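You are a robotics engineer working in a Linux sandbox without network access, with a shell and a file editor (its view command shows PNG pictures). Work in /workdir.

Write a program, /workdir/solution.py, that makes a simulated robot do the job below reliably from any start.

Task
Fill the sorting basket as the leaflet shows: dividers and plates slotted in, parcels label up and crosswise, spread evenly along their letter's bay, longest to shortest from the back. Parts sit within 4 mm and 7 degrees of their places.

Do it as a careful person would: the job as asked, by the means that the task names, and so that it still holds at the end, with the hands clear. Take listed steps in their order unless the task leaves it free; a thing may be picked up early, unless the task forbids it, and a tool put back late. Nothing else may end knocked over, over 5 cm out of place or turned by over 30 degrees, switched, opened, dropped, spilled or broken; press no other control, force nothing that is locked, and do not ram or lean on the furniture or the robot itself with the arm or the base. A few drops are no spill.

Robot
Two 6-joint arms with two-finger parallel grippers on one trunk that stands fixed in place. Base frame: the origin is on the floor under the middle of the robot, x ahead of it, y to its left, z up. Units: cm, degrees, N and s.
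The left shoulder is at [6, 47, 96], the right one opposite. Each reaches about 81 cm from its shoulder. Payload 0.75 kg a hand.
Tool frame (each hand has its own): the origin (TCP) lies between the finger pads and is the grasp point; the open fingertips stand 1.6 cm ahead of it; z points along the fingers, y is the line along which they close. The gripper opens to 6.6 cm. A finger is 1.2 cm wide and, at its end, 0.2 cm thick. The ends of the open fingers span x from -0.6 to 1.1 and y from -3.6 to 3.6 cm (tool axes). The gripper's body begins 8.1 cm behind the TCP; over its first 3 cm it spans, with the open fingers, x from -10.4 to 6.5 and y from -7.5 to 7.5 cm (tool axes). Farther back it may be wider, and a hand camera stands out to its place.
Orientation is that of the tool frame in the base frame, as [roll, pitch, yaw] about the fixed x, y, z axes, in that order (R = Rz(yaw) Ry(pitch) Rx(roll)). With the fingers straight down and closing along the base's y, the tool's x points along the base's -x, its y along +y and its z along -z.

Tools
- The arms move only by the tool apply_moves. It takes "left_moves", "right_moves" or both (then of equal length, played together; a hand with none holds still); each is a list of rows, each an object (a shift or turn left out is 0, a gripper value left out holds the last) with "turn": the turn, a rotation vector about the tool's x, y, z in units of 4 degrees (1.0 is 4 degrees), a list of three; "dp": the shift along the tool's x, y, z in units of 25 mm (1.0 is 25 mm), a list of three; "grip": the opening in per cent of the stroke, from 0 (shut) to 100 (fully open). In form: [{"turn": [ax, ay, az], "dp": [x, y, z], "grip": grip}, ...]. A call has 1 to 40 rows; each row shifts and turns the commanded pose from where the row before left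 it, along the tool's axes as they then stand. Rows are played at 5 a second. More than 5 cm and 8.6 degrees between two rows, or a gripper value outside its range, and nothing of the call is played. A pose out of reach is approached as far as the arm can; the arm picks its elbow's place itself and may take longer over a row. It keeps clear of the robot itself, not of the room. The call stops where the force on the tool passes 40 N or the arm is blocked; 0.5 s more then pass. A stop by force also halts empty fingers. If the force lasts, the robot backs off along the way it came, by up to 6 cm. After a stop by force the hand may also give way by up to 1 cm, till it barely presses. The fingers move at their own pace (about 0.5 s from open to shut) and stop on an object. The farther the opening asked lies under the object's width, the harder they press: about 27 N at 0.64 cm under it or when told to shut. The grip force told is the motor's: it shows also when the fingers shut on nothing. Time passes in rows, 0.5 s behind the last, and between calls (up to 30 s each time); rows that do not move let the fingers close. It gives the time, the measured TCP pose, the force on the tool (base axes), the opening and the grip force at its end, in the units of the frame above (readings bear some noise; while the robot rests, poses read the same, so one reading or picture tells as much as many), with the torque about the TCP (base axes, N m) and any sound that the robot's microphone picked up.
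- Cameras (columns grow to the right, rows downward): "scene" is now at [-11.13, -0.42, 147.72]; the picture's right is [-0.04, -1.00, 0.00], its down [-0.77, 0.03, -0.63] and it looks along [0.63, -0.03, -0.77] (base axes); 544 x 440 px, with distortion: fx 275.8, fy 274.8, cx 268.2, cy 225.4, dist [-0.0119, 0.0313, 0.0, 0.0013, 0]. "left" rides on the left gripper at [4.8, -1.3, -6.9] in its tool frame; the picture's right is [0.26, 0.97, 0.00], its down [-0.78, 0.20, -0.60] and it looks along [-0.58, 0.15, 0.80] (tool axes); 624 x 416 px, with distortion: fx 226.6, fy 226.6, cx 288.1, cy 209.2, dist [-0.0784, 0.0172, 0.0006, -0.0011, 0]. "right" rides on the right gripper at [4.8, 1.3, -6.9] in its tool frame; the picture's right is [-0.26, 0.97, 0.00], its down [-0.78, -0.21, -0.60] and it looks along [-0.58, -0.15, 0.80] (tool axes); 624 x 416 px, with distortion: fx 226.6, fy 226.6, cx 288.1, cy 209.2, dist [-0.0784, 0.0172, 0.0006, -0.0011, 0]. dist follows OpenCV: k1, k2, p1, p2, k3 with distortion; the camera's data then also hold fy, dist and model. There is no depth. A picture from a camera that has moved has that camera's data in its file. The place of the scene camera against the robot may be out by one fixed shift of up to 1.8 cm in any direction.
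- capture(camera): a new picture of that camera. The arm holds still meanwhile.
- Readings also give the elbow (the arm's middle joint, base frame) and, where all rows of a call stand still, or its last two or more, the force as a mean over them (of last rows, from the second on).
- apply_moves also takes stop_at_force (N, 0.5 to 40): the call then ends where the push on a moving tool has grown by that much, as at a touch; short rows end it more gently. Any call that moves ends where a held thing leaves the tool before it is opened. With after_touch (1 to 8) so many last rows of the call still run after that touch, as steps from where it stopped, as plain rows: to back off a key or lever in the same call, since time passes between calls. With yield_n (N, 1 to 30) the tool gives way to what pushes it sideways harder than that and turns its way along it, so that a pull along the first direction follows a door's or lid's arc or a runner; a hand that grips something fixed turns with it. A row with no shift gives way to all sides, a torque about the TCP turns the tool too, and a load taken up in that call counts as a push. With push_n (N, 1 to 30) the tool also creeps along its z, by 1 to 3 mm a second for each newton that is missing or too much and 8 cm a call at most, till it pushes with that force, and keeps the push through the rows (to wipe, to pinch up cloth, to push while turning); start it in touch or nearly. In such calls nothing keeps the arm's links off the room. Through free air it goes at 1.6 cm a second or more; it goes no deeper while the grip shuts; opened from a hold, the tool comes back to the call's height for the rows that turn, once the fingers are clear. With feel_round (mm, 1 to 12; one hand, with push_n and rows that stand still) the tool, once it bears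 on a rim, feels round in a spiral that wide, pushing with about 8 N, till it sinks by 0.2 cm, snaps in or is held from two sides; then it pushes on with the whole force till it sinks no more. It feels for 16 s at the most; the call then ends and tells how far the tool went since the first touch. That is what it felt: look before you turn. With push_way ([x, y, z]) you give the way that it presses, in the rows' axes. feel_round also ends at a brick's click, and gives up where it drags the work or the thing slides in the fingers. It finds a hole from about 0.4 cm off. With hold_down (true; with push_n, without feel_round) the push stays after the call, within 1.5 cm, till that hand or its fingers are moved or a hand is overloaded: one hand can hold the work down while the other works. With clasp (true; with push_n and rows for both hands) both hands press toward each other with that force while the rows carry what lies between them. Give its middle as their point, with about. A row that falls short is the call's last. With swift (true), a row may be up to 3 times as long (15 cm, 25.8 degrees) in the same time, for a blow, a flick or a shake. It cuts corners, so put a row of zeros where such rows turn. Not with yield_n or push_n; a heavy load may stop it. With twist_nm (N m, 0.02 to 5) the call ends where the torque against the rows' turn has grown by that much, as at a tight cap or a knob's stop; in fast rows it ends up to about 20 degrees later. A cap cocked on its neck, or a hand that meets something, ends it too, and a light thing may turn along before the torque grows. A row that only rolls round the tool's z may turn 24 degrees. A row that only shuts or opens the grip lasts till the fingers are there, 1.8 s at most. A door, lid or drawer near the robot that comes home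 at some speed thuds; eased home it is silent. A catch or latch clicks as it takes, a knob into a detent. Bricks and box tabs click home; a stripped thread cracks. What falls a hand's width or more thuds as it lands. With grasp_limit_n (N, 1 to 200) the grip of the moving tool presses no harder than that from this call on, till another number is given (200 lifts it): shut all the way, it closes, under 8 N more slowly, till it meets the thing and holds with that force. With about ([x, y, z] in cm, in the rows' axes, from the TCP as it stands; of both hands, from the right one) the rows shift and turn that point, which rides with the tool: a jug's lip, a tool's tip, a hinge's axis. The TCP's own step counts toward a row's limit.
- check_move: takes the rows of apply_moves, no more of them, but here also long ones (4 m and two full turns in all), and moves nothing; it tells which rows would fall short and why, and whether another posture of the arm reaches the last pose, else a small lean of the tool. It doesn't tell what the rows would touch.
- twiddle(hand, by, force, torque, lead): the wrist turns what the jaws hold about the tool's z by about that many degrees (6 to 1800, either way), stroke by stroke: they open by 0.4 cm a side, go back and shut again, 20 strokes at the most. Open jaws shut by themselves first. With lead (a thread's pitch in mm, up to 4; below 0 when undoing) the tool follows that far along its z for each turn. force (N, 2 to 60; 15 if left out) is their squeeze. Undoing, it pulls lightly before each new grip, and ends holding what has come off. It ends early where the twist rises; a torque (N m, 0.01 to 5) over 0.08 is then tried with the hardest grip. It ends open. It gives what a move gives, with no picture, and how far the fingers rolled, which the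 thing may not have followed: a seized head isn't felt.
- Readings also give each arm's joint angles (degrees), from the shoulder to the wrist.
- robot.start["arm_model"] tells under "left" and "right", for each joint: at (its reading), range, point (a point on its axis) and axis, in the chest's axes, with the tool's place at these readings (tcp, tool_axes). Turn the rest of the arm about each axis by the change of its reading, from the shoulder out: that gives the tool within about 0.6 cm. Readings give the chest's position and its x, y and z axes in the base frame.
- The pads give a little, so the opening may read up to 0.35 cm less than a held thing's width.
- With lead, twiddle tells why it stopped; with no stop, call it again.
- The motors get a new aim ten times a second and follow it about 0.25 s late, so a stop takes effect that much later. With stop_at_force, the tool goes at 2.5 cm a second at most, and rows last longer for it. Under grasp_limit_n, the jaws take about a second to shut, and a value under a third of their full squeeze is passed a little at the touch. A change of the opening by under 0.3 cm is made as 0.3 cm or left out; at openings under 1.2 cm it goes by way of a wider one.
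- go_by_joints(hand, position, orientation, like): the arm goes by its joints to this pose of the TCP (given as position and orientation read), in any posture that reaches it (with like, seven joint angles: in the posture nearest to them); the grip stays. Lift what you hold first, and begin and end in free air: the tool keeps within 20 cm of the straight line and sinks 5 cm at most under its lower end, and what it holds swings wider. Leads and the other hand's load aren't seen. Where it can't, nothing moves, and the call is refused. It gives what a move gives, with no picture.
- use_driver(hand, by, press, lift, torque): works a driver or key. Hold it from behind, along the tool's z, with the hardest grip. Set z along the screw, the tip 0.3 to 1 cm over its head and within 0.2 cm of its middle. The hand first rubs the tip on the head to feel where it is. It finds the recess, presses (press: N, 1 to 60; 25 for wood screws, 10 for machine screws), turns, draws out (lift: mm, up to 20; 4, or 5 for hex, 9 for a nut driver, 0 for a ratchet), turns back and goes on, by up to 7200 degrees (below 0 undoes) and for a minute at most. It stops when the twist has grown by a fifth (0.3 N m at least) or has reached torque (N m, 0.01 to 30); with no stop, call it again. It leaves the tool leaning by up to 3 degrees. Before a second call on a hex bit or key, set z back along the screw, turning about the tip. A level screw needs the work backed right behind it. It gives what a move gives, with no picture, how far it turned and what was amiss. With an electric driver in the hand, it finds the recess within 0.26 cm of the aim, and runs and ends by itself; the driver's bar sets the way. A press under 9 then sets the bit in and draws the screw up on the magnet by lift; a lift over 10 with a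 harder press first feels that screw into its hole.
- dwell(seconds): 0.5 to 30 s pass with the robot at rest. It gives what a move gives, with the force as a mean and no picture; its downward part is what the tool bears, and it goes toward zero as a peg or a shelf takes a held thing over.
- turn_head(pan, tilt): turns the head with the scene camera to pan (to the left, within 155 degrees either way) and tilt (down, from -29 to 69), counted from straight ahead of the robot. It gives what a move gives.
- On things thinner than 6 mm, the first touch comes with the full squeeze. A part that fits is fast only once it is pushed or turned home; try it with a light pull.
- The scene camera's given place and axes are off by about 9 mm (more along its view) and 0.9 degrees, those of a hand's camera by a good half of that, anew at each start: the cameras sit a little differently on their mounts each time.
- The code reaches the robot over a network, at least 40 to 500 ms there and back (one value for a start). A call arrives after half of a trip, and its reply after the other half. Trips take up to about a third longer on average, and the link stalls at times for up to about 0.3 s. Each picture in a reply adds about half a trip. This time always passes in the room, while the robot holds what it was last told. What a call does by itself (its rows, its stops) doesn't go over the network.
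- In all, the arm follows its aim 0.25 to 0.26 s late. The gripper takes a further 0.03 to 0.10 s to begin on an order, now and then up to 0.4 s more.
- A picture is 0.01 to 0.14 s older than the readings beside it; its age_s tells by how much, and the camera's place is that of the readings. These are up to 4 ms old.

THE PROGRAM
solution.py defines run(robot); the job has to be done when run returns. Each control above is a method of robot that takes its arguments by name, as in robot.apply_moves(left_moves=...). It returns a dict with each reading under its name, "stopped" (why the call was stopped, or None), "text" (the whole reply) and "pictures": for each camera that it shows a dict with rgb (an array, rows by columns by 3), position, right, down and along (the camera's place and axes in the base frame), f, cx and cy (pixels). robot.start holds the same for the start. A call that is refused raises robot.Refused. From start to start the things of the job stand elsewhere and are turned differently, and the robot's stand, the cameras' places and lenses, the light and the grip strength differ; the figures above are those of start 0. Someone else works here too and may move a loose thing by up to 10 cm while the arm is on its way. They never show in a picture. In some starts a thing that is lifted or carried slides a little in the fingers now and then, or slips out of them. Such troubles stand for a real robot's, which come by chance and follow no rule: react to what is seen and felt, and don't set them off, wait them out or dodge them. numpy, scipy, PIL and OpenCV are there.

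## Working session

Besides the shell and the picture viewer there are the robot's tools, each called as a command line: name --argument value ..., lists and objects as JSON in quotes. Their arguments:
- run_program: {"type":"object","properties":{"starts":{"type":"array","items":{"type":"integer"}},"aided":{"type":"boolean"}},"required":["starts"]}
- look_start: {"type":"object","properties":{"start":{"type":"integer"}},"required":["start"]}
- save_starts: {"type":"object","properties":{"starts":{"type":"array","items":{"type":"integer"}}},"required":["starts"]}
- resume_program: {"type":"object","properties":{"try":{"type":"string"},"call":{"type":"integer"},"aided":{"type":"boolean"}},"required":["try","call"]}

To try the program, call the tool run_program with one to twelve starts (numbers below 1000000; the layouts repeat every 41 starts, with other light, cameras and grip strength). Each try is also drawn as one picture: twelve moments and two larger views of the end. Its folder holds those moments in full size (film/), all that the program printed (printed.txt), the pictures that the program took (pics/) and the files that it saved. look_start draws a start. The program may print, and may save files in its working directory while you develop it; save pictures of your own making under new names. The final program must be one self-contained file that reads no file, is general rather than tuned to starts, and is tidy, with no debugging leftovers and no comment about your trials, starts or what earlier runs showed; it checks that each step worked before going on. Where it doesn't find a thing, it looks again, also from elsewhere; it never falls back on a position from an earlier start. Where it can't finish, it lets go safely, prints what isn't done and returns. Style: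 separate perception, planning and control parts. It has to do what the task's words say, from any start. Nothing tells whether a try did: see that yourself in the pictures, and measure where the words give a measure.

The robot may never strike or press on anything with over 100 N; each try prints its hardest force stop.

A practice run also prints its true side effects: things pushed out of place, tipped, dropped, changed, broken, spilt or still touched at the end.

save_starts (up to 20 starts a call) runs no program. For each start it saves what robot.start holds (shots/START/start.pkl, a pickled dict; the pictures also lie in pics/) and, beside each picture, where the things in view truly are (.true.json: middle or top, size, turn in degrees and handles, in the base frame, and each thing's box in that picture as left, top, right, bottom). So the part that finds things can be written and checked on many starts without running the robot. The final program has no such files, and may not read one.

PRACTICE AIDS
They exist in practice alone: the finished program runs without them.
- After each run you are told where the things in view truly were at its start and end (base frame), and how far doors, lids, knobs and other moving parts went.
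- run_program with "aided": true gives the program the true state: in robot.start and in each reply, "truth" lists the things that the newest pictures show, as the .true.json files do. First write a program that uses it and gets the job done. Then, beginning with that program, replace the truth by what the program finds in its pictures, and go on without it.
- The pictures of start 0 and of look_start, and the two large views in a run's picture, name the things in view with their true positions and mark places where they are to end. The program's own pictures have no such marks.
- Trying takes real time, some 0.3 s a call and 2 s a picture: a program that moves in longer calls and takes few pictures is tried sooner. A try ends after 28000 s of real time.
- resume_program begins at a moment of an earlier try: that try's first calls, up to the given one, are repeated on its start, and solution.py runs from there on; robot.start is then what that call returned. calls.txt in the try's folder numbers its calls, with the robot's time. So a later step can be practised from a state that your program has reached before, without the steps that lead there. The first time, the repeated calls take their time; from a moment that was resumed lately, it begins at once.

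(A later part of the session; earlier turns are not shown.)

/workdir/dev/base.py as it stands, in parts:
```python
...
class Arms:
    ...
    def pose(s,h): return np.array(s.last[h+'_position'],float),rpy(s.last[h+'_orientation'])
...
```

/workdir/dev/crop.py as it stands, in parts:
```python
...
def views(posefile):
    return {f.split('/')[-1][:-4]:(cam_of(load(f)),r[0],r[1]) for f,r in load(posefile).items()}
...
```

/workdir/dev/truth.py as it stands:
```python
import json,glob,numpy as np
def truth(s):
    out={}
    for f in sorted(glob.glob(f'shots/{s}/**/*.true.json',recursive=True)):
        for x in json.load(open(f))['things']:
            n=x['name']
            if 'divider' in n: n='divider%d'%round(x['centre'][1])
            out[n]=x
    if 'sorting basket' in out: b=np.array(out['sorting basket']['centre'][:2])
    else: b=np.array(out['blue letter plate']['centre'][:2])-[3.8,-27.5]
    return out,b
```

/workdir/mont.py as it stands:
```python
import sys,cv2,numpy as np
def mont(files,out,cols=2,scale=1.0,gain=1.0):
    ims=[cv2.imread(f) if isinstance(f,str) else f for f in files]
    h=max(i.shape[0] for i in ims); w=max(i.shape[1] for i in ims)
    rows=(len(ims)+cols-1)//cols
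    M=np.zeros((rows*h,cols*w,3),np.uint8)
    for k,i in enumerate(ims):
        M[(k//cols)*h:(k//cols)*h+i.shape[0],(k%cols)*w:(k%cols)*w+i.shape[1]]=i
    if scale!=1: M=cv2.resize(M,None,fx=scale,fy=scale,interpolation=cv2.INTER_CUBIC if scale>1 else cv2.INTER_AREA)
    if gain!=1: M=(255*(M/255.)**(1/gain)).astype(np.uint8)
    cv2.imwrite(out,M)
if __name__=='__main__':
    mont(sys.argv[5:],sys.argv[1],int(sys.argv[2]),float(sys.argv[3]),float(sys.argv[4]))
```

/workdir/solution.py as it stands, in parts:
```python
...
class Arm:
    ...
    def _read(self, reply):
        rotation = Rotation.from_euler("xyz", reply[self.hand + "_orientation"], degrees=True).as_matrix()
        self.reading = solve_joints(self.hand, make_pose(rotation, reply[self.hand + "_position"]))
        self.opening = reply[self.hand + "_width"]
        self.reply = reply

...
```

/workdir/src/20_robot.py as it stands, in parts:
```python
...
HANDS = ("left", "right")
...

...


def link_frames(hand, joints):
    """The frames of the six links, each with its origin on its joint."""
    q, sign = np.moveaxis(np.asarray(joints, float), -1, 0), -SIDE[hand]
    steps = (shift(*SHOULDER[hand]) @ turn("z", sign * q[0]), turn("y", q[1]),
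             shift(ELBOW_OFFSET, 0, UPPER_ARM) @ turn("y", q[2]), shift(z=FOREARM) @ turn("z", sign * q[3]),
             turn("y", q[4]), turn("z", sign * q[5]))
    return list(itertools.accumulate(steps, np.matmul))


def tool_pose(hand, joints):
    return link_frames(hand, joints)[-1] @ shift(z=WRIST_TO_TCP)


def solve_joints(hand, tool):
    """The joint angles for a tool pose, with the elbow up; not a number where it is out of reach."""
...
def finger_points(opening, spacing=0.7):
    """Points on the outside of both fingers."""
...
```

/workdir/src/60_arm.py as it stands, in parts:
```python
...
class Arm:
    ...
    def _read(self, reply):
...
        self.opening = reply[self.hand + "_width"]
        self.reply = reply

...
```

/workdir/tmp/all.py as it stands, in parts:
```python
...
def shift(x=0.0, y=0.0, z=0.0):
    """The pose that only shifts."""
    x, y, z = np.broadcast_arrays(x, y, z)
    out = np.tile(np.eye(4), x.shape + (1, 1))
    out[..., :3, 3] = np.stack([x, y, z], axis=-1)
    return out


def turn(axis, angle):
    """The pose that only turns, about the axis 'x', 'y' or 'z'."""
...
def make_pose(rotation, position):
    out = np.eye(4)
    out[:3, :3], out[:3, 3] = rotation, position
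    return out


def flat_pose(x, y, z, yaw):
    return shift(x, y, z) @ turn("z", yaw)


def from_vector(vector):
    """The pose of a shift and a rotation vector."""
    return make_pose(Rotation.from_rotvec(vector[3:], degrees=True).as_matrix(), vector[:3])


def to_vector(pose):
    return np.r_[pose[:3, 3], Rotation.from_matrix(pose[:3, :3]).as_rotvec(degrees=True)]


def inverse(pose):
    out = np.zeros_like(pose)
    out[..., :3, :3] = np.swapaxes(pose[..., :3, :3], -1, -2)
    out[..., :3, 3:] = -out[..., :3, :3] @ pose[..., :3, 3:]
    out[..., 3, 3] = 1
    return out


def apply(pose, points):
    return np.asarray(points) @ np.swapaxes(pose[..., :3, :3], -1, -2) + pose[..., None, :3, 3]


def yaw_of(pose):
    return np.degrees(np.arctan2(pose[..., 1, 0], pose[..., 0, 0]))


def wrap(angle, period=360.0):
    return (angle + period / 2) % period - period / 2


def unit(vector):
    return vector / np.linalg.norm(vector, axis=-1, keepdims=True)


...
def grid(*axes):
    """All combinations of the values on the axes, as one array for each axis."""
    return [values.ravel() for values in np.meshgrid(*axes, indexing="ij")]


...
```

```bash
cd /workdir
cat > src/30_kit.py <<'EOF'
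# ======================================================================================================================
# Model of the kit
#
# The basket frame lies on the middle of the basket's floor, with x to its back and y to its left. The frame of a part
# lies in its middle: x along its length, y across it, z up, so that a parcel's letter stands upright toward +y.
# ======================================================================================================================

TABLE_TOP, BOARD_TOP, BASKET_FLOOR = 75.0, 75.8, 76.2
BOARD_HALF, BASKET_ON_BOARD = np.array([19.0, 44.0]), 1.2
FLOOR_HALF, RIM_HALF, RIM_TOP = np.array([12.3, 16.3]), np.array([15.7, 19.6]), 10.7
SLOT_Y, RIB_TOP = 5.57, 5.75
POCKET_X, POCKET_TOP, POCKET_FLOOR = 15.1, 12.4, 10.6
BAY_Y = {"A": 11.17, "B": 0.0, "C": -11.17}
HOLE_STEP = np.array([0.78, 0.39])


@dataclass(eq=False)
class Part:
    name: str
    kind: str
    size: np.ndarray
    place: np.ndarray  # in the basket frame
    letter: str = ""


def divider(name, y):
    return Part(name, "divider", np.array([27.2, 0.4, 7.8]), flat_pose(0, y, 3.9, 0))


def plate(letter):
    place = flat_pose(POCKET_X, BAY_Y[letter], POCKET_FLOOR + 2.75, -90)
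    return Part(f"plate {letter}", "plate", np.array([4.0, 0.4, 5.5]), place, letter)


def parcel(name, letter, x, *size):
    return Part(f"{name} parcel", "parcel", np.array(size), flat_pose(x, BAY_Y[letter], size[2] / 2, -90), letter)


# What the leaflet shows, in the order of its steps.
DIVIDERS = [divider("left divider", SLOT_Y), divider("right divider", -SLOT_Y)]
PLATES = [plate("A"), plate("B"), plate("C")]
PARCELS = [parcel("thick", "A", 8.68, 8.9, 4.9, 4.0), parcel("flat", "A", 1.68, 7.7, 4.1, 1.9),
           parcel("tiny", "A", -9.48, 4.7, 2.9, 1.8), parcel("roll", "A", -4.3, 6.5, 3.0, 2.4),
           parcel("long", "B", 7.9, 9.1, 4.5, 3.0), parcel("short", "B", -0.03, 6.9, 3.9, 2.6),
           parcel("slim", "B", -7.9, 5.5, 2.9, 2.0), parcel("wide", "C", 7.98, 8.5, 5.3, 2.6),
           parcel("square", "C", -0.12, 6.1, 4.9, 3.2), parcel("stubby", "C", -8.03, 4.9, 3.3, 2.8)]
PARTS = DIVIDERS + PLATES + PARCELS


def is_hole(index):
    """Whether the basket's floor has a hole at these (row, half column) numbers; its middle has a blank patch."""
    row, column = np.moveaxis(index, -1, 0)
    blank = (row >= -2) & (row <= 3) & (column >= -12) & (column <= 14)
    return (abs(row) <= 14) & (abs(column) <= 38) & ((row + column) % 2 == 0) & ~blank


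def basket_height(x, y):
    """The height of the basket over its floor at places in its frame, and not a number beside it."""
    corner = 1.5
    beyond = np.hypot(np.maximum(abs(x) - FLOOR_HALF[0] + corner, 0), np.maximum(abs(y) - FLOOR_HALF[1] + corner, 0))
    height = np.interp(beyond - corner, [0, 1.7, 2.0, 3.45], [0, 8.9, RIM_TOP, RIM_TOP], right=np.nan)
    height = np.where((abs(x) < 5.4) & (height > 10), 11.3, height)
    height = np.where((abs(x) > 11.6) & (abs(abs(y) - SLOT_Y) < 0.5), np.maximum(height, RIB_TOP), height)
    pocket = (abs(x - POCKET_X) < 0.6) & (abs(wrap(y, BAY_Y["A"])) < 2.35) & (abs(y) < 15)
    return np.where(pocket, POCKET_TOP, height)


def rounded_outline(half, radius, z):
    """Points round a level rectangle with round corners."""
    angle = np.radians(np.linspace(0, 90, 4))
    quarter = np.column_stack([half[0] - radius + radius * np.cos(angle), half[1] - radius + radius * np.sin(angle)])
    flat = np.vstack([quarter * signs for signs in ((1, 1), (-1, 1), (-1, -1), (1, -1))])
    return np.column_stack([flat, np.full(len(flat), z)])


BASKET_SHAPE = np.vstack([rounded_outline(RIM_HALF, 4.0, RIM_TOP - 0.2), rounded_outline(FLOOR_HALF + 0.2, 1.5, -0.4)])


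def shape_of(part):
    """Points whose hull is the part."""
    half = part.size / 2
    if part.kind == "parcel":
        return np.vstack([rounded_outline(half - inset, 0.45 - inset, sign * (half[2] - drop))
                          for inset, drop in ((0.0, 0.45), (0.13, 0.13), (0.4, 0.0)) for sign in (-1, 1)])
    corners = np.column_stack(grid((-1, 1), (-1, 1), (-1, 1))) * half
    if part.kind == "divider":
        corners[corners[:, 2] < 0, 0] *= 0.89
    return corners


EOF
cat > src/40_views.py <<'EOF'
# ======================================================================================================================
# Perception: pictures and outlines
# ======================================================================================================================

class View:
    """A picture together with the pose of the camera that took it."""

    def __init__(self, picture, hand=None, opening=0.0):
        self.rgb = np.asarray(picture["rgb"])
        self.focal = np.array([picture["f"], picture.get("fy", picture["f"])])
        self.middle = np.array([picture["cx"], picture["cy"]])
        self.lens = np.asarray(picture.get("dist", np.zeros(5)), float)
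        axes = Rotation.from_matrix(np.column_stack([picture["right"], picture["down"], picture["along"]]))
        self.told_pose = self.pose = make_pose(axes.as_matrix(), picture["position"])
        self.hand, self.opening = hand, opening
        self.tool = None
        self.free = np.ones(self.rgb.shape[:2], np.uint8)

    @property
    def matrix(self):
        return np.array([[self.focal[0], 0, self.middle[0]], [0, self.focal[1], self.middle[1]], [0, 0, 1]])

    def flatten(self, points):
        """Where points of the room fall in an ideal camera of focal length 1."""
        local = apply(inverse(self.pose), points)
        return local[..., :2] / np.maximum(local[..., 2:], 1e-3)

    def project(self, points):
        x, y = np.moveaxis(np.clip(self.flatten(points), -5, 5), -1, 0)
        k1, k2, p1, p2, k3 = self.lens
        r2 = np.minimum(x * x + y * y, 4.0)
        gain = 1 + r2 * (k1 + r2 * (k2 + r2 * k3))
        bent = np.stack([x * gain + 2 * p1 * x * y + p2 * (r2 + 2 * x * x),
                         y * gain + 2 * p2 * x * y + p1 * (r2 + 2 * y * y)], axis=-1)
        return bent * self.focal + self.middle

    def on_level(self, pixels, z):
        """Where the rays through these pixels meet a level plane."""
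        flat = cv2.undistortPointsIter(np.asarray(pixels, float).reshape(-1, 1, 2), self.matrix, self.lens, None, None,
                                       (cv2.TERM_CRITERIA_COUNT, 20, 0))[:, 0]
        rays = np.column_stack([flat, np.ones(len(flat))]) @ self.pose[:3, :3].T
        return self.pose[:3, 3] + rays * ((z - self.pose[2, 3]) / np.minimum(rays[:, 2], -1e-3))[:, None]

    def cover(self, points, margin=0):
        """The pixels that the hull of these points covers."""
        mask = np.zeros(self.free.shape, np.uint8)
        ahead = points[apply(inverse(self.pose), points)[:, 2] > 0.3]
        if len(ahead) > 2:
            hull = cv2.convexHull(np.round(self.project(ahead) * 8).astype(np.int32))
            cv2.fillConvexPoly(mask, hull, 1, shift=3)
            if margin:
                cv2.polylines(mask, [hull], True, 1, thickness=2 * margin, shift=3)
        return mask

    def mask_fingers(self):
        points = finger_points(self.opening)
        self.free = np.ones_like(self.free)
        for finger in np.split(points, 2):
            self.free[self.cover(apply(self.tool, finger), margin=5) > 0] = 0


def sample(image, pixels):
    """The values of a one-channel image at these pixels, and 0 outside it."""
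    flat = pixels.reshape(-1, 2)
    values = ndimage.map_coordinates(image, (flat[:, 1], flat[:, 0]), order=1, output=np.float32)
    return values.reshape(pixels.shape[:-1])


def smoothed(view, sigma):
    return cv2.GaussianBlur(view.rgb.astype(np.float32), (0, 0), sigma)


def redness(view, sigma=0.8):
    """About 1 on the basket and 0 on everything else."""
    red, green, blue = cv2.split(smoothed(view, sigma))
    return np.clip(((red - green) / (red + green + 8) - 0.12) / 0.16, 0, 1) * (blue < red)


def outline_samples(view, points, count):
    """Points of the room that lie evenly round the outline of a hull, with the outward directions in the picture."""
    flat = view.flatten(points)
    order = cv2.convexHull((flat * 1000).astype(np.float32), returnPoints=False)[:, 0]
    order = np.r_[order, order[0]]
    along = np.r_[0, np.cumsum(np.linalg.norm(np.diff(flat[order], axis=0), axis=1) + 1e-9)]
    stations = (np.arange(count) + 0.5) / count * along[-1]
    here, ahead = (np.column_stack([np.interp(stations + lead, along, axis) for axis in points[order].T])
                   for lead in (0, along[-1] * 1e-4))
    tangent = unit(view.project(ahead) - view.project(here) + 1e-12)
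    return here, np.column_stack([tangent[:, 1], -tangent[:, 0]])


def find_edges(view, evidence, points, reach, count):
    """Looks across a hull's outline for the step in the evidence. Gives points, normals, edge pixels and contrasts."""
    here, normals = outline_samples(view, points, count)
    pixels = view.project(here)
    scale = view.focal[0] / np.linalg.norm(here - view.pose[:3, 3], axis=1)
    offsets = np.maximum(reach * scale, 3.0)[:, None] * np.linspace(-1, 1, 25)
    lines = pixels[:, None] + offsets[..., None] * normals[:, None]
    seen = sample(view.free, lines) > 0.99
    values = np.where(seen, sample(evidence, lines) - 0.5, 0)
    step = np.argmax(np.cumsum(values, axis=1) - 0.002 * abs(np.arange(25) - 12), axis=1).clip(0, 23)
    rows, inside = np.arange(count), np.arange(25) <= step[:, None]
    before, after = values[rows, step], values[rows, step + 1]
    share = np.clip(before / np.maximum(before - after, 1e-6), 0, 1)
    found = offsets[rows, step] + share * (offsets[:, 1] - offsets[:, 0])
    contrast = np.minimum((values * inside).sum(1) / (step + 1), -(values * ~inside).sum(1) / (24 - step)) * 2
    visible = seen[:, 8:17].all(axis=1)
    contrast = np.where(seen[rows, step] & seen[rows, step + 1] & (step > 0) & (step < 23), contrast.clip(0, 1), 0)
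    return here[visible], normals[visible], (pixels + found[:, None] * normals)[visible], contrast[visible]


@dataclass
class Fit:
    pose: np.ndarray
    agreement: float  # the share of the visible outline that lies on an edge
    seen: float  # the share of the outline that is visible


def fit_outline(views, evidences, shape, pose, doubt, reaches=(1.0, 0.6, 0.4, 0.3, 0.3), frame=np.eye(4), count=60):
    """Moves a convex shape until its outline lies on the edges of the evidence in all views.

    The doubt tells how far it may plausibly shift along and turn about the axes of the frame.
    """
    centre = make_pose(frame[:3, :3], pose[:3, 3])
    doubt, change = np.asarray(doubt, float), np.zeros(6)

    def moved(vector):
        return centre @ from_vector(vector * doubt) @ inverse(centre) @ pose

    for reach in reaches:
        now = moved(change)
        nudged = np.array([now] + [moved(change + 1e-3 * axis) for axis in np.eye(6)]) @ inverse(now)
        gaps, slopes, weights = [], [], []
        for view, evidence in zip(views, evidences):
            here, normals, edges, contrast = find_edges(view, evidence, apply(now, shape), reach, count)
            size = np.linalg.norm(here - view.pose[:3, 3], axis=1) / view.focal[0]
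            gap = ((edges - view.project(apply(nudged, here))) * normals).sum(axis=-1) * size
            gaps.append(gap[0])
            slopes.append((gap[0] - gap[1:]).T / 1e-3)
            weights.append(contrast / (0.12 ** 2 + size ** 2))
        gap, slope, weight = np.concatenate(gaps), np.vstack(slopes), np.concatenate(weights)
        step = np.zeros(6)
        for _ in range(4):
            robust = weight / (1 + ((gap - slope @ step) / (0.4 * reach)) ** 2) / 4
            step = np.linalg.solve((slope.T * robust) @ slope + np.eye(6), (slope.T * robust) @ gap - change)
        change = change + step
    on_edge = (weight > 0) * np.exp(-((gap - slope @ step) / 0.2) ** 2)
    return Fit(moved(change), on_edge.mean() if len(gap) else 0.0, len(gap) / (count * len(views)))


EOF
cat > src/42_basket.py <<'EOF'
# ======================================================================================================================
# Perception: the basket, and the calibration that its floor of holes gives
# ======================================================================================================================

def spot_basket(view):
    """The rough pose of the basket in a picture of the whole table, or None."""
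    mask = cv2.morphologyEx((redness(view) > 0.5).astype(np.uint8), cv2.MORPH_CLOSE, np.ones((3, 3), np.uint8))
    labels, count = ndimage.label(cv2.morphologyEx(mask, cv2.MORPH_OPEN, np.ones((5, 5), np.uint8)))
    if not count:
        return None
    pixels = np.argwhere(labels == 1 + np.argmax(np.bincount(labels.ravel())[1:]))[:, ::-1]
    x, y, _ = view.on_level(pixels, BASKET_FLOOR + 5).mean(axis=0)
    evidence = cv2.GaussianBlur(cv2.morphologyEx(mask, cv2.MORPH_CLOSE, np.ones((7, 7))).astype(np.float32), (0, 0), 1)
    fits = [fit_outline([view], [evidence], BASKET_SHAPE, flat_pose(x, y, BASKET_FLOOR, yaw), (5, 5, 1, 1, 1, 20),
                        reaches=(6, 5, 4, 3, 2, 2)) for yaw in (0, -25, 25)]
    best = max(fits, key=lambda fit: fit.agreement)
    return flat_pose(*best.pose[:2, 3], BASKET_FLOOR, yaw_of(best.pose)) if best.agreement > 0.12 else None


def find_holes(view):
    """The pixels of small dark spots on red, and how spot-like each pixel is."""
    red = view.rgb[..., 0].astype(np.float32)
    wide = cv2.GaussianBlur(red, (0, 0), 2.5)
    spot = (wide - cv2.GaussianBlur(red, (0, 0), 0.9)) / (wide + 5)
    peaks = (spot == ndimage.maximum_filter(spot, 3)) & (spot > 0.025) & (redness(view, 3.0) > 0.4)
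    y, x = np.array(np.nonzero(peaks[2:-2, 2:-2])) + 2
    dx, dy = (spot[y, x + 1] - spot[y, x - 1]) / 2, (spot[y + 1, x] - spot[y - 1, x]) / 2
    xx, yy = spot[y, x + 1] + spot[y, x - 1] - 2 * spot[y, x], spot[y + 1, x] + spot[y - 1, x] - 2 * spot[y, x]
    xy = (spot[y + 1, x + 1] + spot[y - 1, x - 1] - spot[y + 1, x - 1] - spot[y - 1, x + 1]) / 4
    det = np.maximum(xx * yy - xy ** 2, 1e-12)
    is_round = det > 0.12 * (xx + yy) ** 2
    return np.column_stack([x - (yy * dx - xy * dy) / det, y - (xx * dy - xy * dx) / det])[is_round], spot


def grow_lattice(places):
    """Numbers the points that form the floor's lattice, from its densest spot outward. Gives numbers and points."""
    tree = cKDTree(places)
    spacing, neighbours = tree.query(places, 7)
    regular = np.nonzero((spacing[:, 1] > 0.62) & (spacing[:, 6] < 1.15))[0]
    if len(regular) < 8:
        return None
    seed = regular[np.argmax(cKDTree(places[regular]).query_ball_point(places[regular], 2.5, return_length=True))]
    near = regular[np.linalg.norm(places[regular] - places[seed], axis=1) < 2.5]
    links = (places[neighbours[near, 1:]] - places[near, None]) @ [1, 1j]
    yaw = np.degrees(np.angle(-np.exp(6j * np.angle(links)).sum())) / 6
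    numbers = np.column_stack(grid(np.arange(-29, 30), np.arange(-77, 78)))
    numbers = numbers[numbers.sum(axis=1) % 2 == 0]
    ideal = numbers * HOLE_STEP
    expected = places[seed] + ideal @ turn("z", yaw)[:2, :2].T
    for radius, slack in ((1.7, 0.3), (3, 0.2), (4.5, 0.12), (7, 0.12), (10, 0.12), (14, 0.12), (20, 0.12), (40, 0.12),
                          (40, 0.1)):
        gap, nearest = tree.query(expected)
        matched = (gap < slack) & (np.linalg.norm(ideal, axis=1) < radius)
        if matched.sum() < 8:
            return None
        if radius < 4:
            rows = np.column_stack([ideal, np.ones(len(ideal))])
            expected = rows @ np.linalg.lstsq(rows[matched], places[nearest[matched]], rcond=None)[0]
        else:
            warp = cv2.findHomography(ideal[matched], places[nearest[matched]], 0)[0]
            if warp is None:
                return None
            expected = cv2.perspectiveTransform(ideal[None], warp)[0]
    return numbers, expected, matched, nearest, places[seed]


@dataclass
class FloorSighting:
    view: View
    camera: np.ndarray  # the camera's pose in the basket frame
    middle: np.ndarray  # of the holes that were seen
    holes: int
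    lead: float  # by how many holes this numbering beats the next best


def sight_floor(view, basket, doubt):
    """Finds the camera's pose over the basket from the holes in its floor, or None. The basket's pose is a guess."""
    pixels, spot = find_holes(view)
    if len(pixels) < 40:
        return None
    places = apply(inverse(basket), view.on_level(pixels, BASKET_FLOOR))[:, :2]
    near = (abs(places) < FLOOR_HALF + doubt).all(axis=1)
    pixels, places = pixels[near], places[near]
    lattice = grow_lattice(places) if len(places) > 40 else None
    if lattice is None:
        return None
    numbers, expected, matched, nearest, seed = lattice
    # A lattice place beside a hole that shows plain red lies in the blank patch or beyond the last row.
    beside = ~matched & (cKDTree(expected[matched]).query(expected)[0] < 1.0)
    at = view.project(apply(basket, np.column_stack([expected, np.zeros(len(expected))])))
    plain = beside & (sample(redness(view, 2.0), at) > 0.9) & (abs(sample(spot, at)) < 0.012)
    steps = np.ceil(doubt / HOLE_STEP).astype(int) + 2
    shifts = np.column_stack(grid(*[np.arange(-n, n + 1) for n in steps])) + np.round(seed / HOLE_STEP).astype(int)
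    shifts = shifts[shifts.sum(axis=1) % 2 == 0]
    scores = (is_hole(numbers[matched] + shifts[:, None]).sum(axis=1) - is_hole(numbers[plain] + shifts[:, None]).sum(1)
              - 2 * np.linalg.norm(shifts * HOLE_STEP - seed, axis=1) / doubt)
    second, best = np.argsort(scores)[-2:]
    used = matched & is_hole(numbers + shifts[best])
    holes = np.column_stack([(numbers[used] + shifts[best]) * HOLE_STEP, np.zeros(used.sum())])
    if len(holes) < 40:
        return None
    guess = inverse(view.pose) @ basket
    _, spin, offset = cv2.solvePnP(holes, pixels[nearest[used]], view.matrix, view.lens,
                                   cv2.Rodrigues(guess[:3, :3])[0], guess[:3, 3:].copy(), useExtrinsicGuess=True)
    camera = inverse(make_pose(cv2.Rodrigues(spin)[0], offset[:, 0]))
    return FloorSighting(view, camera, holes.mean(axis=0), len(holes), scores[best] - scores[second])


class Calibration:
    """The joint offsets and camera mounts of both arms, fitted to sightings of the basket's floor."""

    DOUBT = np.array([2.0] * 6 + [0.5, 0.5, 1.0] + [0.5] * 3)

    def __init__(self, start):
        self.told_mount = {hand: inverse(read_tool(start, hand)) @ View(start["pictures"][hand]).pose for hand in HANDS}
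        self.errors = {hand: np.zeros(12) for hand in HANDS}
        self.sightings, self.baskets = [], []

    def offsets(self, hand):
        return self.errors[hand][:6]

    def mount(self, hand):
        return self.told_mount[hand] @ from_vector(self.errors[hand][6:])

    def _reading(self, view):
        return solve_joints(view.hand, view.told_pose @ inverse(self.told_mount[view.hand]))

    def correct(self, view):
        """Gives a hand camera's view its true pose."""
        view.tool = tool_pose(view.hand, self._reading(view) + self.offsets(view.hand))
        view.pose = view.tool @ self.mount(view.hand)
        view.mask_fingers()
        return view

    def new_basket_place(self, guess):
        """The sightings that follow show the basket at another place."""
        self.baskets.append(np.r_[guess[:2, 3], yaw_of(guess)])

    def add(self, sighting):
        """Refits with one more sighting. Gives the basket's pose, or None if the sighting does not fit the rest."""
        self.sightings.append((sighting, len(self.baskets) - 1))
        start = np.concatenate([self.errors[hand] for hand in HANDS] + self.baskets)
        groups = {hand: [(s, place) for s, place in self.sightings if s.view.hand == hand] for hand in HANDS}
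        readings = {hand: np.array([self._reading(s.view) for s, _ in groups[hand]]) for hand in HANDS}

        def misfit(values):
            places, out = values[24:].reshape(-1, 3), []
            baskets = flat_pose(places[:, 0], places[:, 1], BASKET_FLOOR, places[:, 2])
            for hand, errors in zip(HANDS, (values[:12], values[12:24])):
                out.append(errors / self.DOUBT)
                if groups[hand]:
                    sightings, numbers = zip(*groups[hand])
                    cameras = tool_pose(hand, readings[hand] + errors[:6]) @ self.told_mount[hand]
                    seen = cameras @ from_vector(errors[6:]) @ inverse(np.array([s.camera for s in sightings]))
                    middles = shift(*np.array([s.middle for s in sightings]).T)
                    off = inverse(baskets[list(numbers)] @ middles) @ seen @ middles
                    tilt_doubt = np.array([0.1 + 30 / s.holes for s in sightings])
                    spin = np.degrees(off[:, [2, 0, 1], [1, 2, 0]]) / tilt_doubt[:, None]
                    out += [off[:, :3, 3].ravel() / 0.06, spin.ravel()]
            return np.concatenate(out + [(values[24:] - start[24:]) / 20])

        result = least_squares(misfit, start, method="lm")
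        if abs(result.fun).max() > 5:
            self.sightings.pop()
            return None
        self.errors = dict(zip(HANDS, (result.x[:12], result.x[12:24])))
        self.baskets = list(result.x[24:].reshape(-1, 3))
        return flat_pose(*self.baskets[-1][:2], BASKET_FLOOR, self.baskets[-1][2])


EOF
python3 - <<'EOF'
import re
p='/workdir/src/20_robot.py';s=open(p).read()
s=s.replace('''def link_frames(''','''def read_tool(reply, hand):
    """The tool pose as the robot reads it."""
    rotation = Rotation.from_euler("xyz", reply[hand + "_orientation"], degrees=True)
    return make_pose(rotation.as_matrix(), reply[hand + "_position"])


def link_frames(''',1);open(p,'w').write(s)
p='/workdir/src/60_arm.py';s=open(p).read()
s=s.replace('''        rotation = Rotation.from_euler("xyz", reply[self.hand + "_orientation"], degrees=True).as_matrix()
        self.reading = solve_joints(self.hand, make_pose(rotation, reply[self.hand + "_position"]))
''','''        self.reading = solve_joints(self.hand, read_tool(reply, self.hand))
''');open(p,'w').write(s)
EOF
cat > dev/lib.py <<'EOF'
import glob,pickle,sys,time
sys.path.insert(0,'/workdir');sys.path.insert(0,'/workdir/dev')
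exec(compile(''.join(open(f).read() for f in sorted(glob.glob('/workdir/src/*.py'))),'/workdir/tmp/all.py','exec'))
open('/workdir/tmp/all.py','w').write(''.join(open(f).read() for f in sorted(glob.glob('/workdir/src/*.py'))))
np.set_printoptions(precision=2,suppress=True,linewidth=220)
from mont import mont
from truth import truth
def load(f): return pickle.load(open(f,'rb'))
EOF
cat > dev/t1.py <<'EOF'
exec(open('/workdir/dev/lib.py').read())
for s in range(40):
    T,b=truth(s);v=View(load(f'shots/{s}/start.pkl')['pictures']['scene']);B=spot_basket(v)
    print(s,None if B is None else np.r_[B[:2,3]-b,yaw_of(B)].round(1),end='; ')
print()
st=load('shots/31/start.pkl');C=Calibration(st);B=spot_basket(View(st['pictures']['scene']));C.new_basket_place(B);n={'left':0,'right':0}
for f in sorted(glob.glob('runs/005_start31/b*.pkl'))[::3]+sorted(glob.glob('runs/006_start31/k*.pkl'))[::2]:
    d=load(f);h=d['cam'];v=C.correct(View(d['pictures'][h],h,d[h+'_width']));t=time.time()
    s=sight_floor(v,B,5 if n[h]<2 else 1.5);t1=time.time()
    if s is None: print(f[-7:],h,None);continue
    e=to_vector(inverse(B)@v.pose@inverse(s.camera))
    r=C.add(s) if s.lead>4 else None
    if r is not None: B=r;n[h]+=1
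    print(f[-7:],h[0],s.holes,round(s.lead,1),e,r is not None,B[:2,3],'%.2f %.2f'%(t1-t,time.time()-t1))
print(C.errors,C.baskets)
EOF
python3 dev/t1.py
```

```text
0 [1.1 0.5 0.6]; 1 [ 0.4 -0.7 -0.2]; 2 [-0.9  1.1  0.5]; 3 [1.1 1.8 0.3]; 4 [-1.8  1.2  0.1]; 5 [-0.6 -0.6 -0.8]; 6 [-2.1 -2.1  0.1]; 7 [-0.2  1.  -0. ]; 8 [ 0.3 -1.9 -0.4]; 9 [ 0.2 -0.4 -0.3]; 10 [ 0.9 -1.8 -0.2]; 11 [-0.9  0.8 -0.3]; 12 [ 0.2  0.2 -0.7]; 13 [ 1.2  0.1 -0.5]; 14 [-3.2  1.6  0.4]; 15 [-1.5 -0.   0.3]; 16 [ 2.1 -1.1 -0.2]; 17 [-0.5  1.7  0. ]; 18 [ 0.3  0.3 -0. ]; 19 [1.4 0.2 0.2]; 20 [-0.2  0.4  1.4]; 21 [-0.1 -1.5  0.4]; 22 [-0.   0.7 -0.2]; 23 [0.7 1.8 0.1]; 24 [1.8 1.9 0.6]; 25 [ 0.  -0.1 -0.7]; 26 [ 0.2 -0.2  0.1]; 27 [-0.3  1.1  0.5]; 28 [ 1.  -0.5  0.8]; 29 [-0.5  0.1  0.9]; 30 [ 0.  -0.4 -0.7]; 31 [ 0.1 -0.9 -0.6]; 32 [-0.2  2.7  0.8]; 33 [ 1.2  0.8 -0.9]; 34 [0.7 0.6 0.4]; 35 [-0.8  0.3  1.1]; 36 [ 0.  -1.4  0.2]; 37 [-0.2  1.5  1.3]; 38 [-0.7 -1.4 -0.4]; 39 [-0.4  0.4  0.8]; 
b00.pkl l 827 38.3 [ 0.29  2.21  1.13  2.28 -2.18  0.97] True [40.48  0.13] 0.06 0.03
b04.pkl l 831 28.1 [ 0.84  0.18 -0.08  0.86 -0.25  0.09] True [40.59 -0.09] 0.05 0.03
b08.pkl l 903 28.3 [ 0.13  0.27  0.02  0.34 -0.27 -0.02] True [40.32 -0.1 ] 0.05 0.03
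b11.pkl l 123 8.0 [-0.07  0.24  0.08  0.04  0.23  0.09] True [40.34 -0.09] 0.04 0.02
b14.pkl l 527 11.9 [ 0.03 -0.03  0.01 -0.03  0.11  0.06] True [40.34 -0.06] 0.04 0.02
b17.pkl r 915 35.2 [ 0.63  0.44  0.54 -0.71 -2.1  -0.47] True [40.41  0.04] 0.06 0.05
b22.pkl r 881 27.9 [ 2.07  0.84  0.32 -0.4   0.06 -0.05] True [41.22  0.66] 0.05 0.04
b25.pkl r 586 28.9 [-0.07 -0.06  0.01 -0.04  0.03 -0.01] True [41.25  0.72] 0.05 0.04
b29.pkl r 545 18.9 [-0.05  0.05  0.05  0.05 -0.04 -0.01] True [41.18  0.73] 0.04 0.04
k00.pkl l 882 33.8 [ 0.08 -0.05 -0.01  0.06 -0.01 -0.  ] True [41.21  0.67] 0.05 0.04
k02.pkl l 934 21.0 [-0.07  0.17 -0.11  0.26 -0.09  0.14] True [41.24  0.55] 0.05 0.04
k04.pkl l 866 26.0 [-0.   -0.   -0.    0.06 -0.02 -0.  ] True [41.24  0.55] 0.05 0.03
k06.pkl l 683 16.0 [ 0.05  0.01  0.03 -0.02 -0.04 -0.02] True [41.24  0.55] 0.05 0.04
k08.pkl l 923 28.8 [ 0.01 -0.01  0.06 -0.06 -0.02 -0.06] True [41.24  0.54] 0.04 0.05
k10.pkl l 824 15.0 [-0.03 -0.01 -0.1   0.06 -0.18 -0.06] True [41.23  0.55] 0.05 0.05
k12.pkl l 844 12.0 [-0.01  0.02 -0.02  0.2  -0.18 -0.1 ] True [41.23  0.55] 0.04 0.05
k14.pkl l 676 9.0 [ 0.02  0.04  0.01  0.17 -0.07  0.17] True [41.22  0.53] 0.05 0.05
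k16.pkl l 570 21.0 [ 0.03  0.05  0.06 -0.18  0.02 -0.09] True [41.21  0.54] 0.04 0.05
k18.pkl l 846 28.0 [ 0.   -0.01  0.02  0.04 -0.07  0.04] True [41.21  0.54] 0.05 0.04
k20.pkl l 361 2.0 [ 0.08 -0.78  0.1   0.04  0.05  0.05] False [41.21  0.54] 0.04 0.00
k22.pkl l 792 48.0 [ 0.02  0.01  0.02  0.05 -0.07  0.05] True [41.21  0.53] 0.05 0.04
k24.pkl l 787 48.0 [ 0.01  0.01  0.    0.08 -0.07  0.05] True [41.22  0.53] 0.05 0.04
k26.pkl r 805 12.8 [ 0.04 -0.08 -0.13 -0.14 -0.12 -0.12] True [41.34  0.64] 0.05 0.05
k28.pkl r 806 23.9 [-0.06  0.04 -0.04 -0.03 -0.06  0.01] True [41.32  0.63] 0.05 0.05
k30.pkl r 768 26.0 [-0.01 -0.01 -0.03 -0.1  -0.   -0.05] True [41.33  0.63] 0.05 0.04
k32.pkl r 862 20.8 [-0.05  0.07 -0.    0.06  0.03 -0.02] True [41.33  0.64] 0.05 0.05
k34.pkl r 734 30.6 [-0.05  0.06 -0.05 -0.03 -0.17 -0.08] True [41.34  0.66] 0.04 0.05
k36.pkl r 825 26.8 [ 0.01  0.07  0.03 -0.1   0.02  0.02] True [41.35  0.67] 0.05 0.05
k38.pkl r 883 36.9 [ 0.02  0.04  0.02  0.04 -0.45 -0.15] True [41.32  0.67] 0.05 0.05
k40.pkl r 693 3.9 [ 0.04  0.04  0.03 -0.08 -0.11 -0.07] False [41.32  0.67] 0.04 0.00
k42.pkl r 766 29.8 [-0.04  0.07  0.01 -0.06  0.09  0.  ] True [41.31  0.67] 0.05 0.05
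k44.pkl r 946 29.0 [ 0.03  0.06  0.    0.01  0.08 -0.02] True [41.31  0.68] 0.05 0.04
k46.pkl r 726 32.0 [-0.06 -0.07 -0.09 -0.27  0.04 -0.13] True [41.31  0.69] 0.04 0.05
k48.pkl r 658 43.0 [-0.    0.02  0.04  0.04  0.05  0.02] True [41.31  0.7 ] 0.05 0.04
{'left': array([-1.19,  0.01, -0.22,  3.55,  0.05, -0.98, -0.33, -0.55,  1.68, -0.31, -0.  ,  0.1 ]), 'right': array([-1.26, -0.18,  0.04,  2.57,  0.68, -2.03,  0.43,  0.44,  1.21,  0.12,  0.05, -0.16])} [array([41.31,  0.7 , -0.  ])]
```

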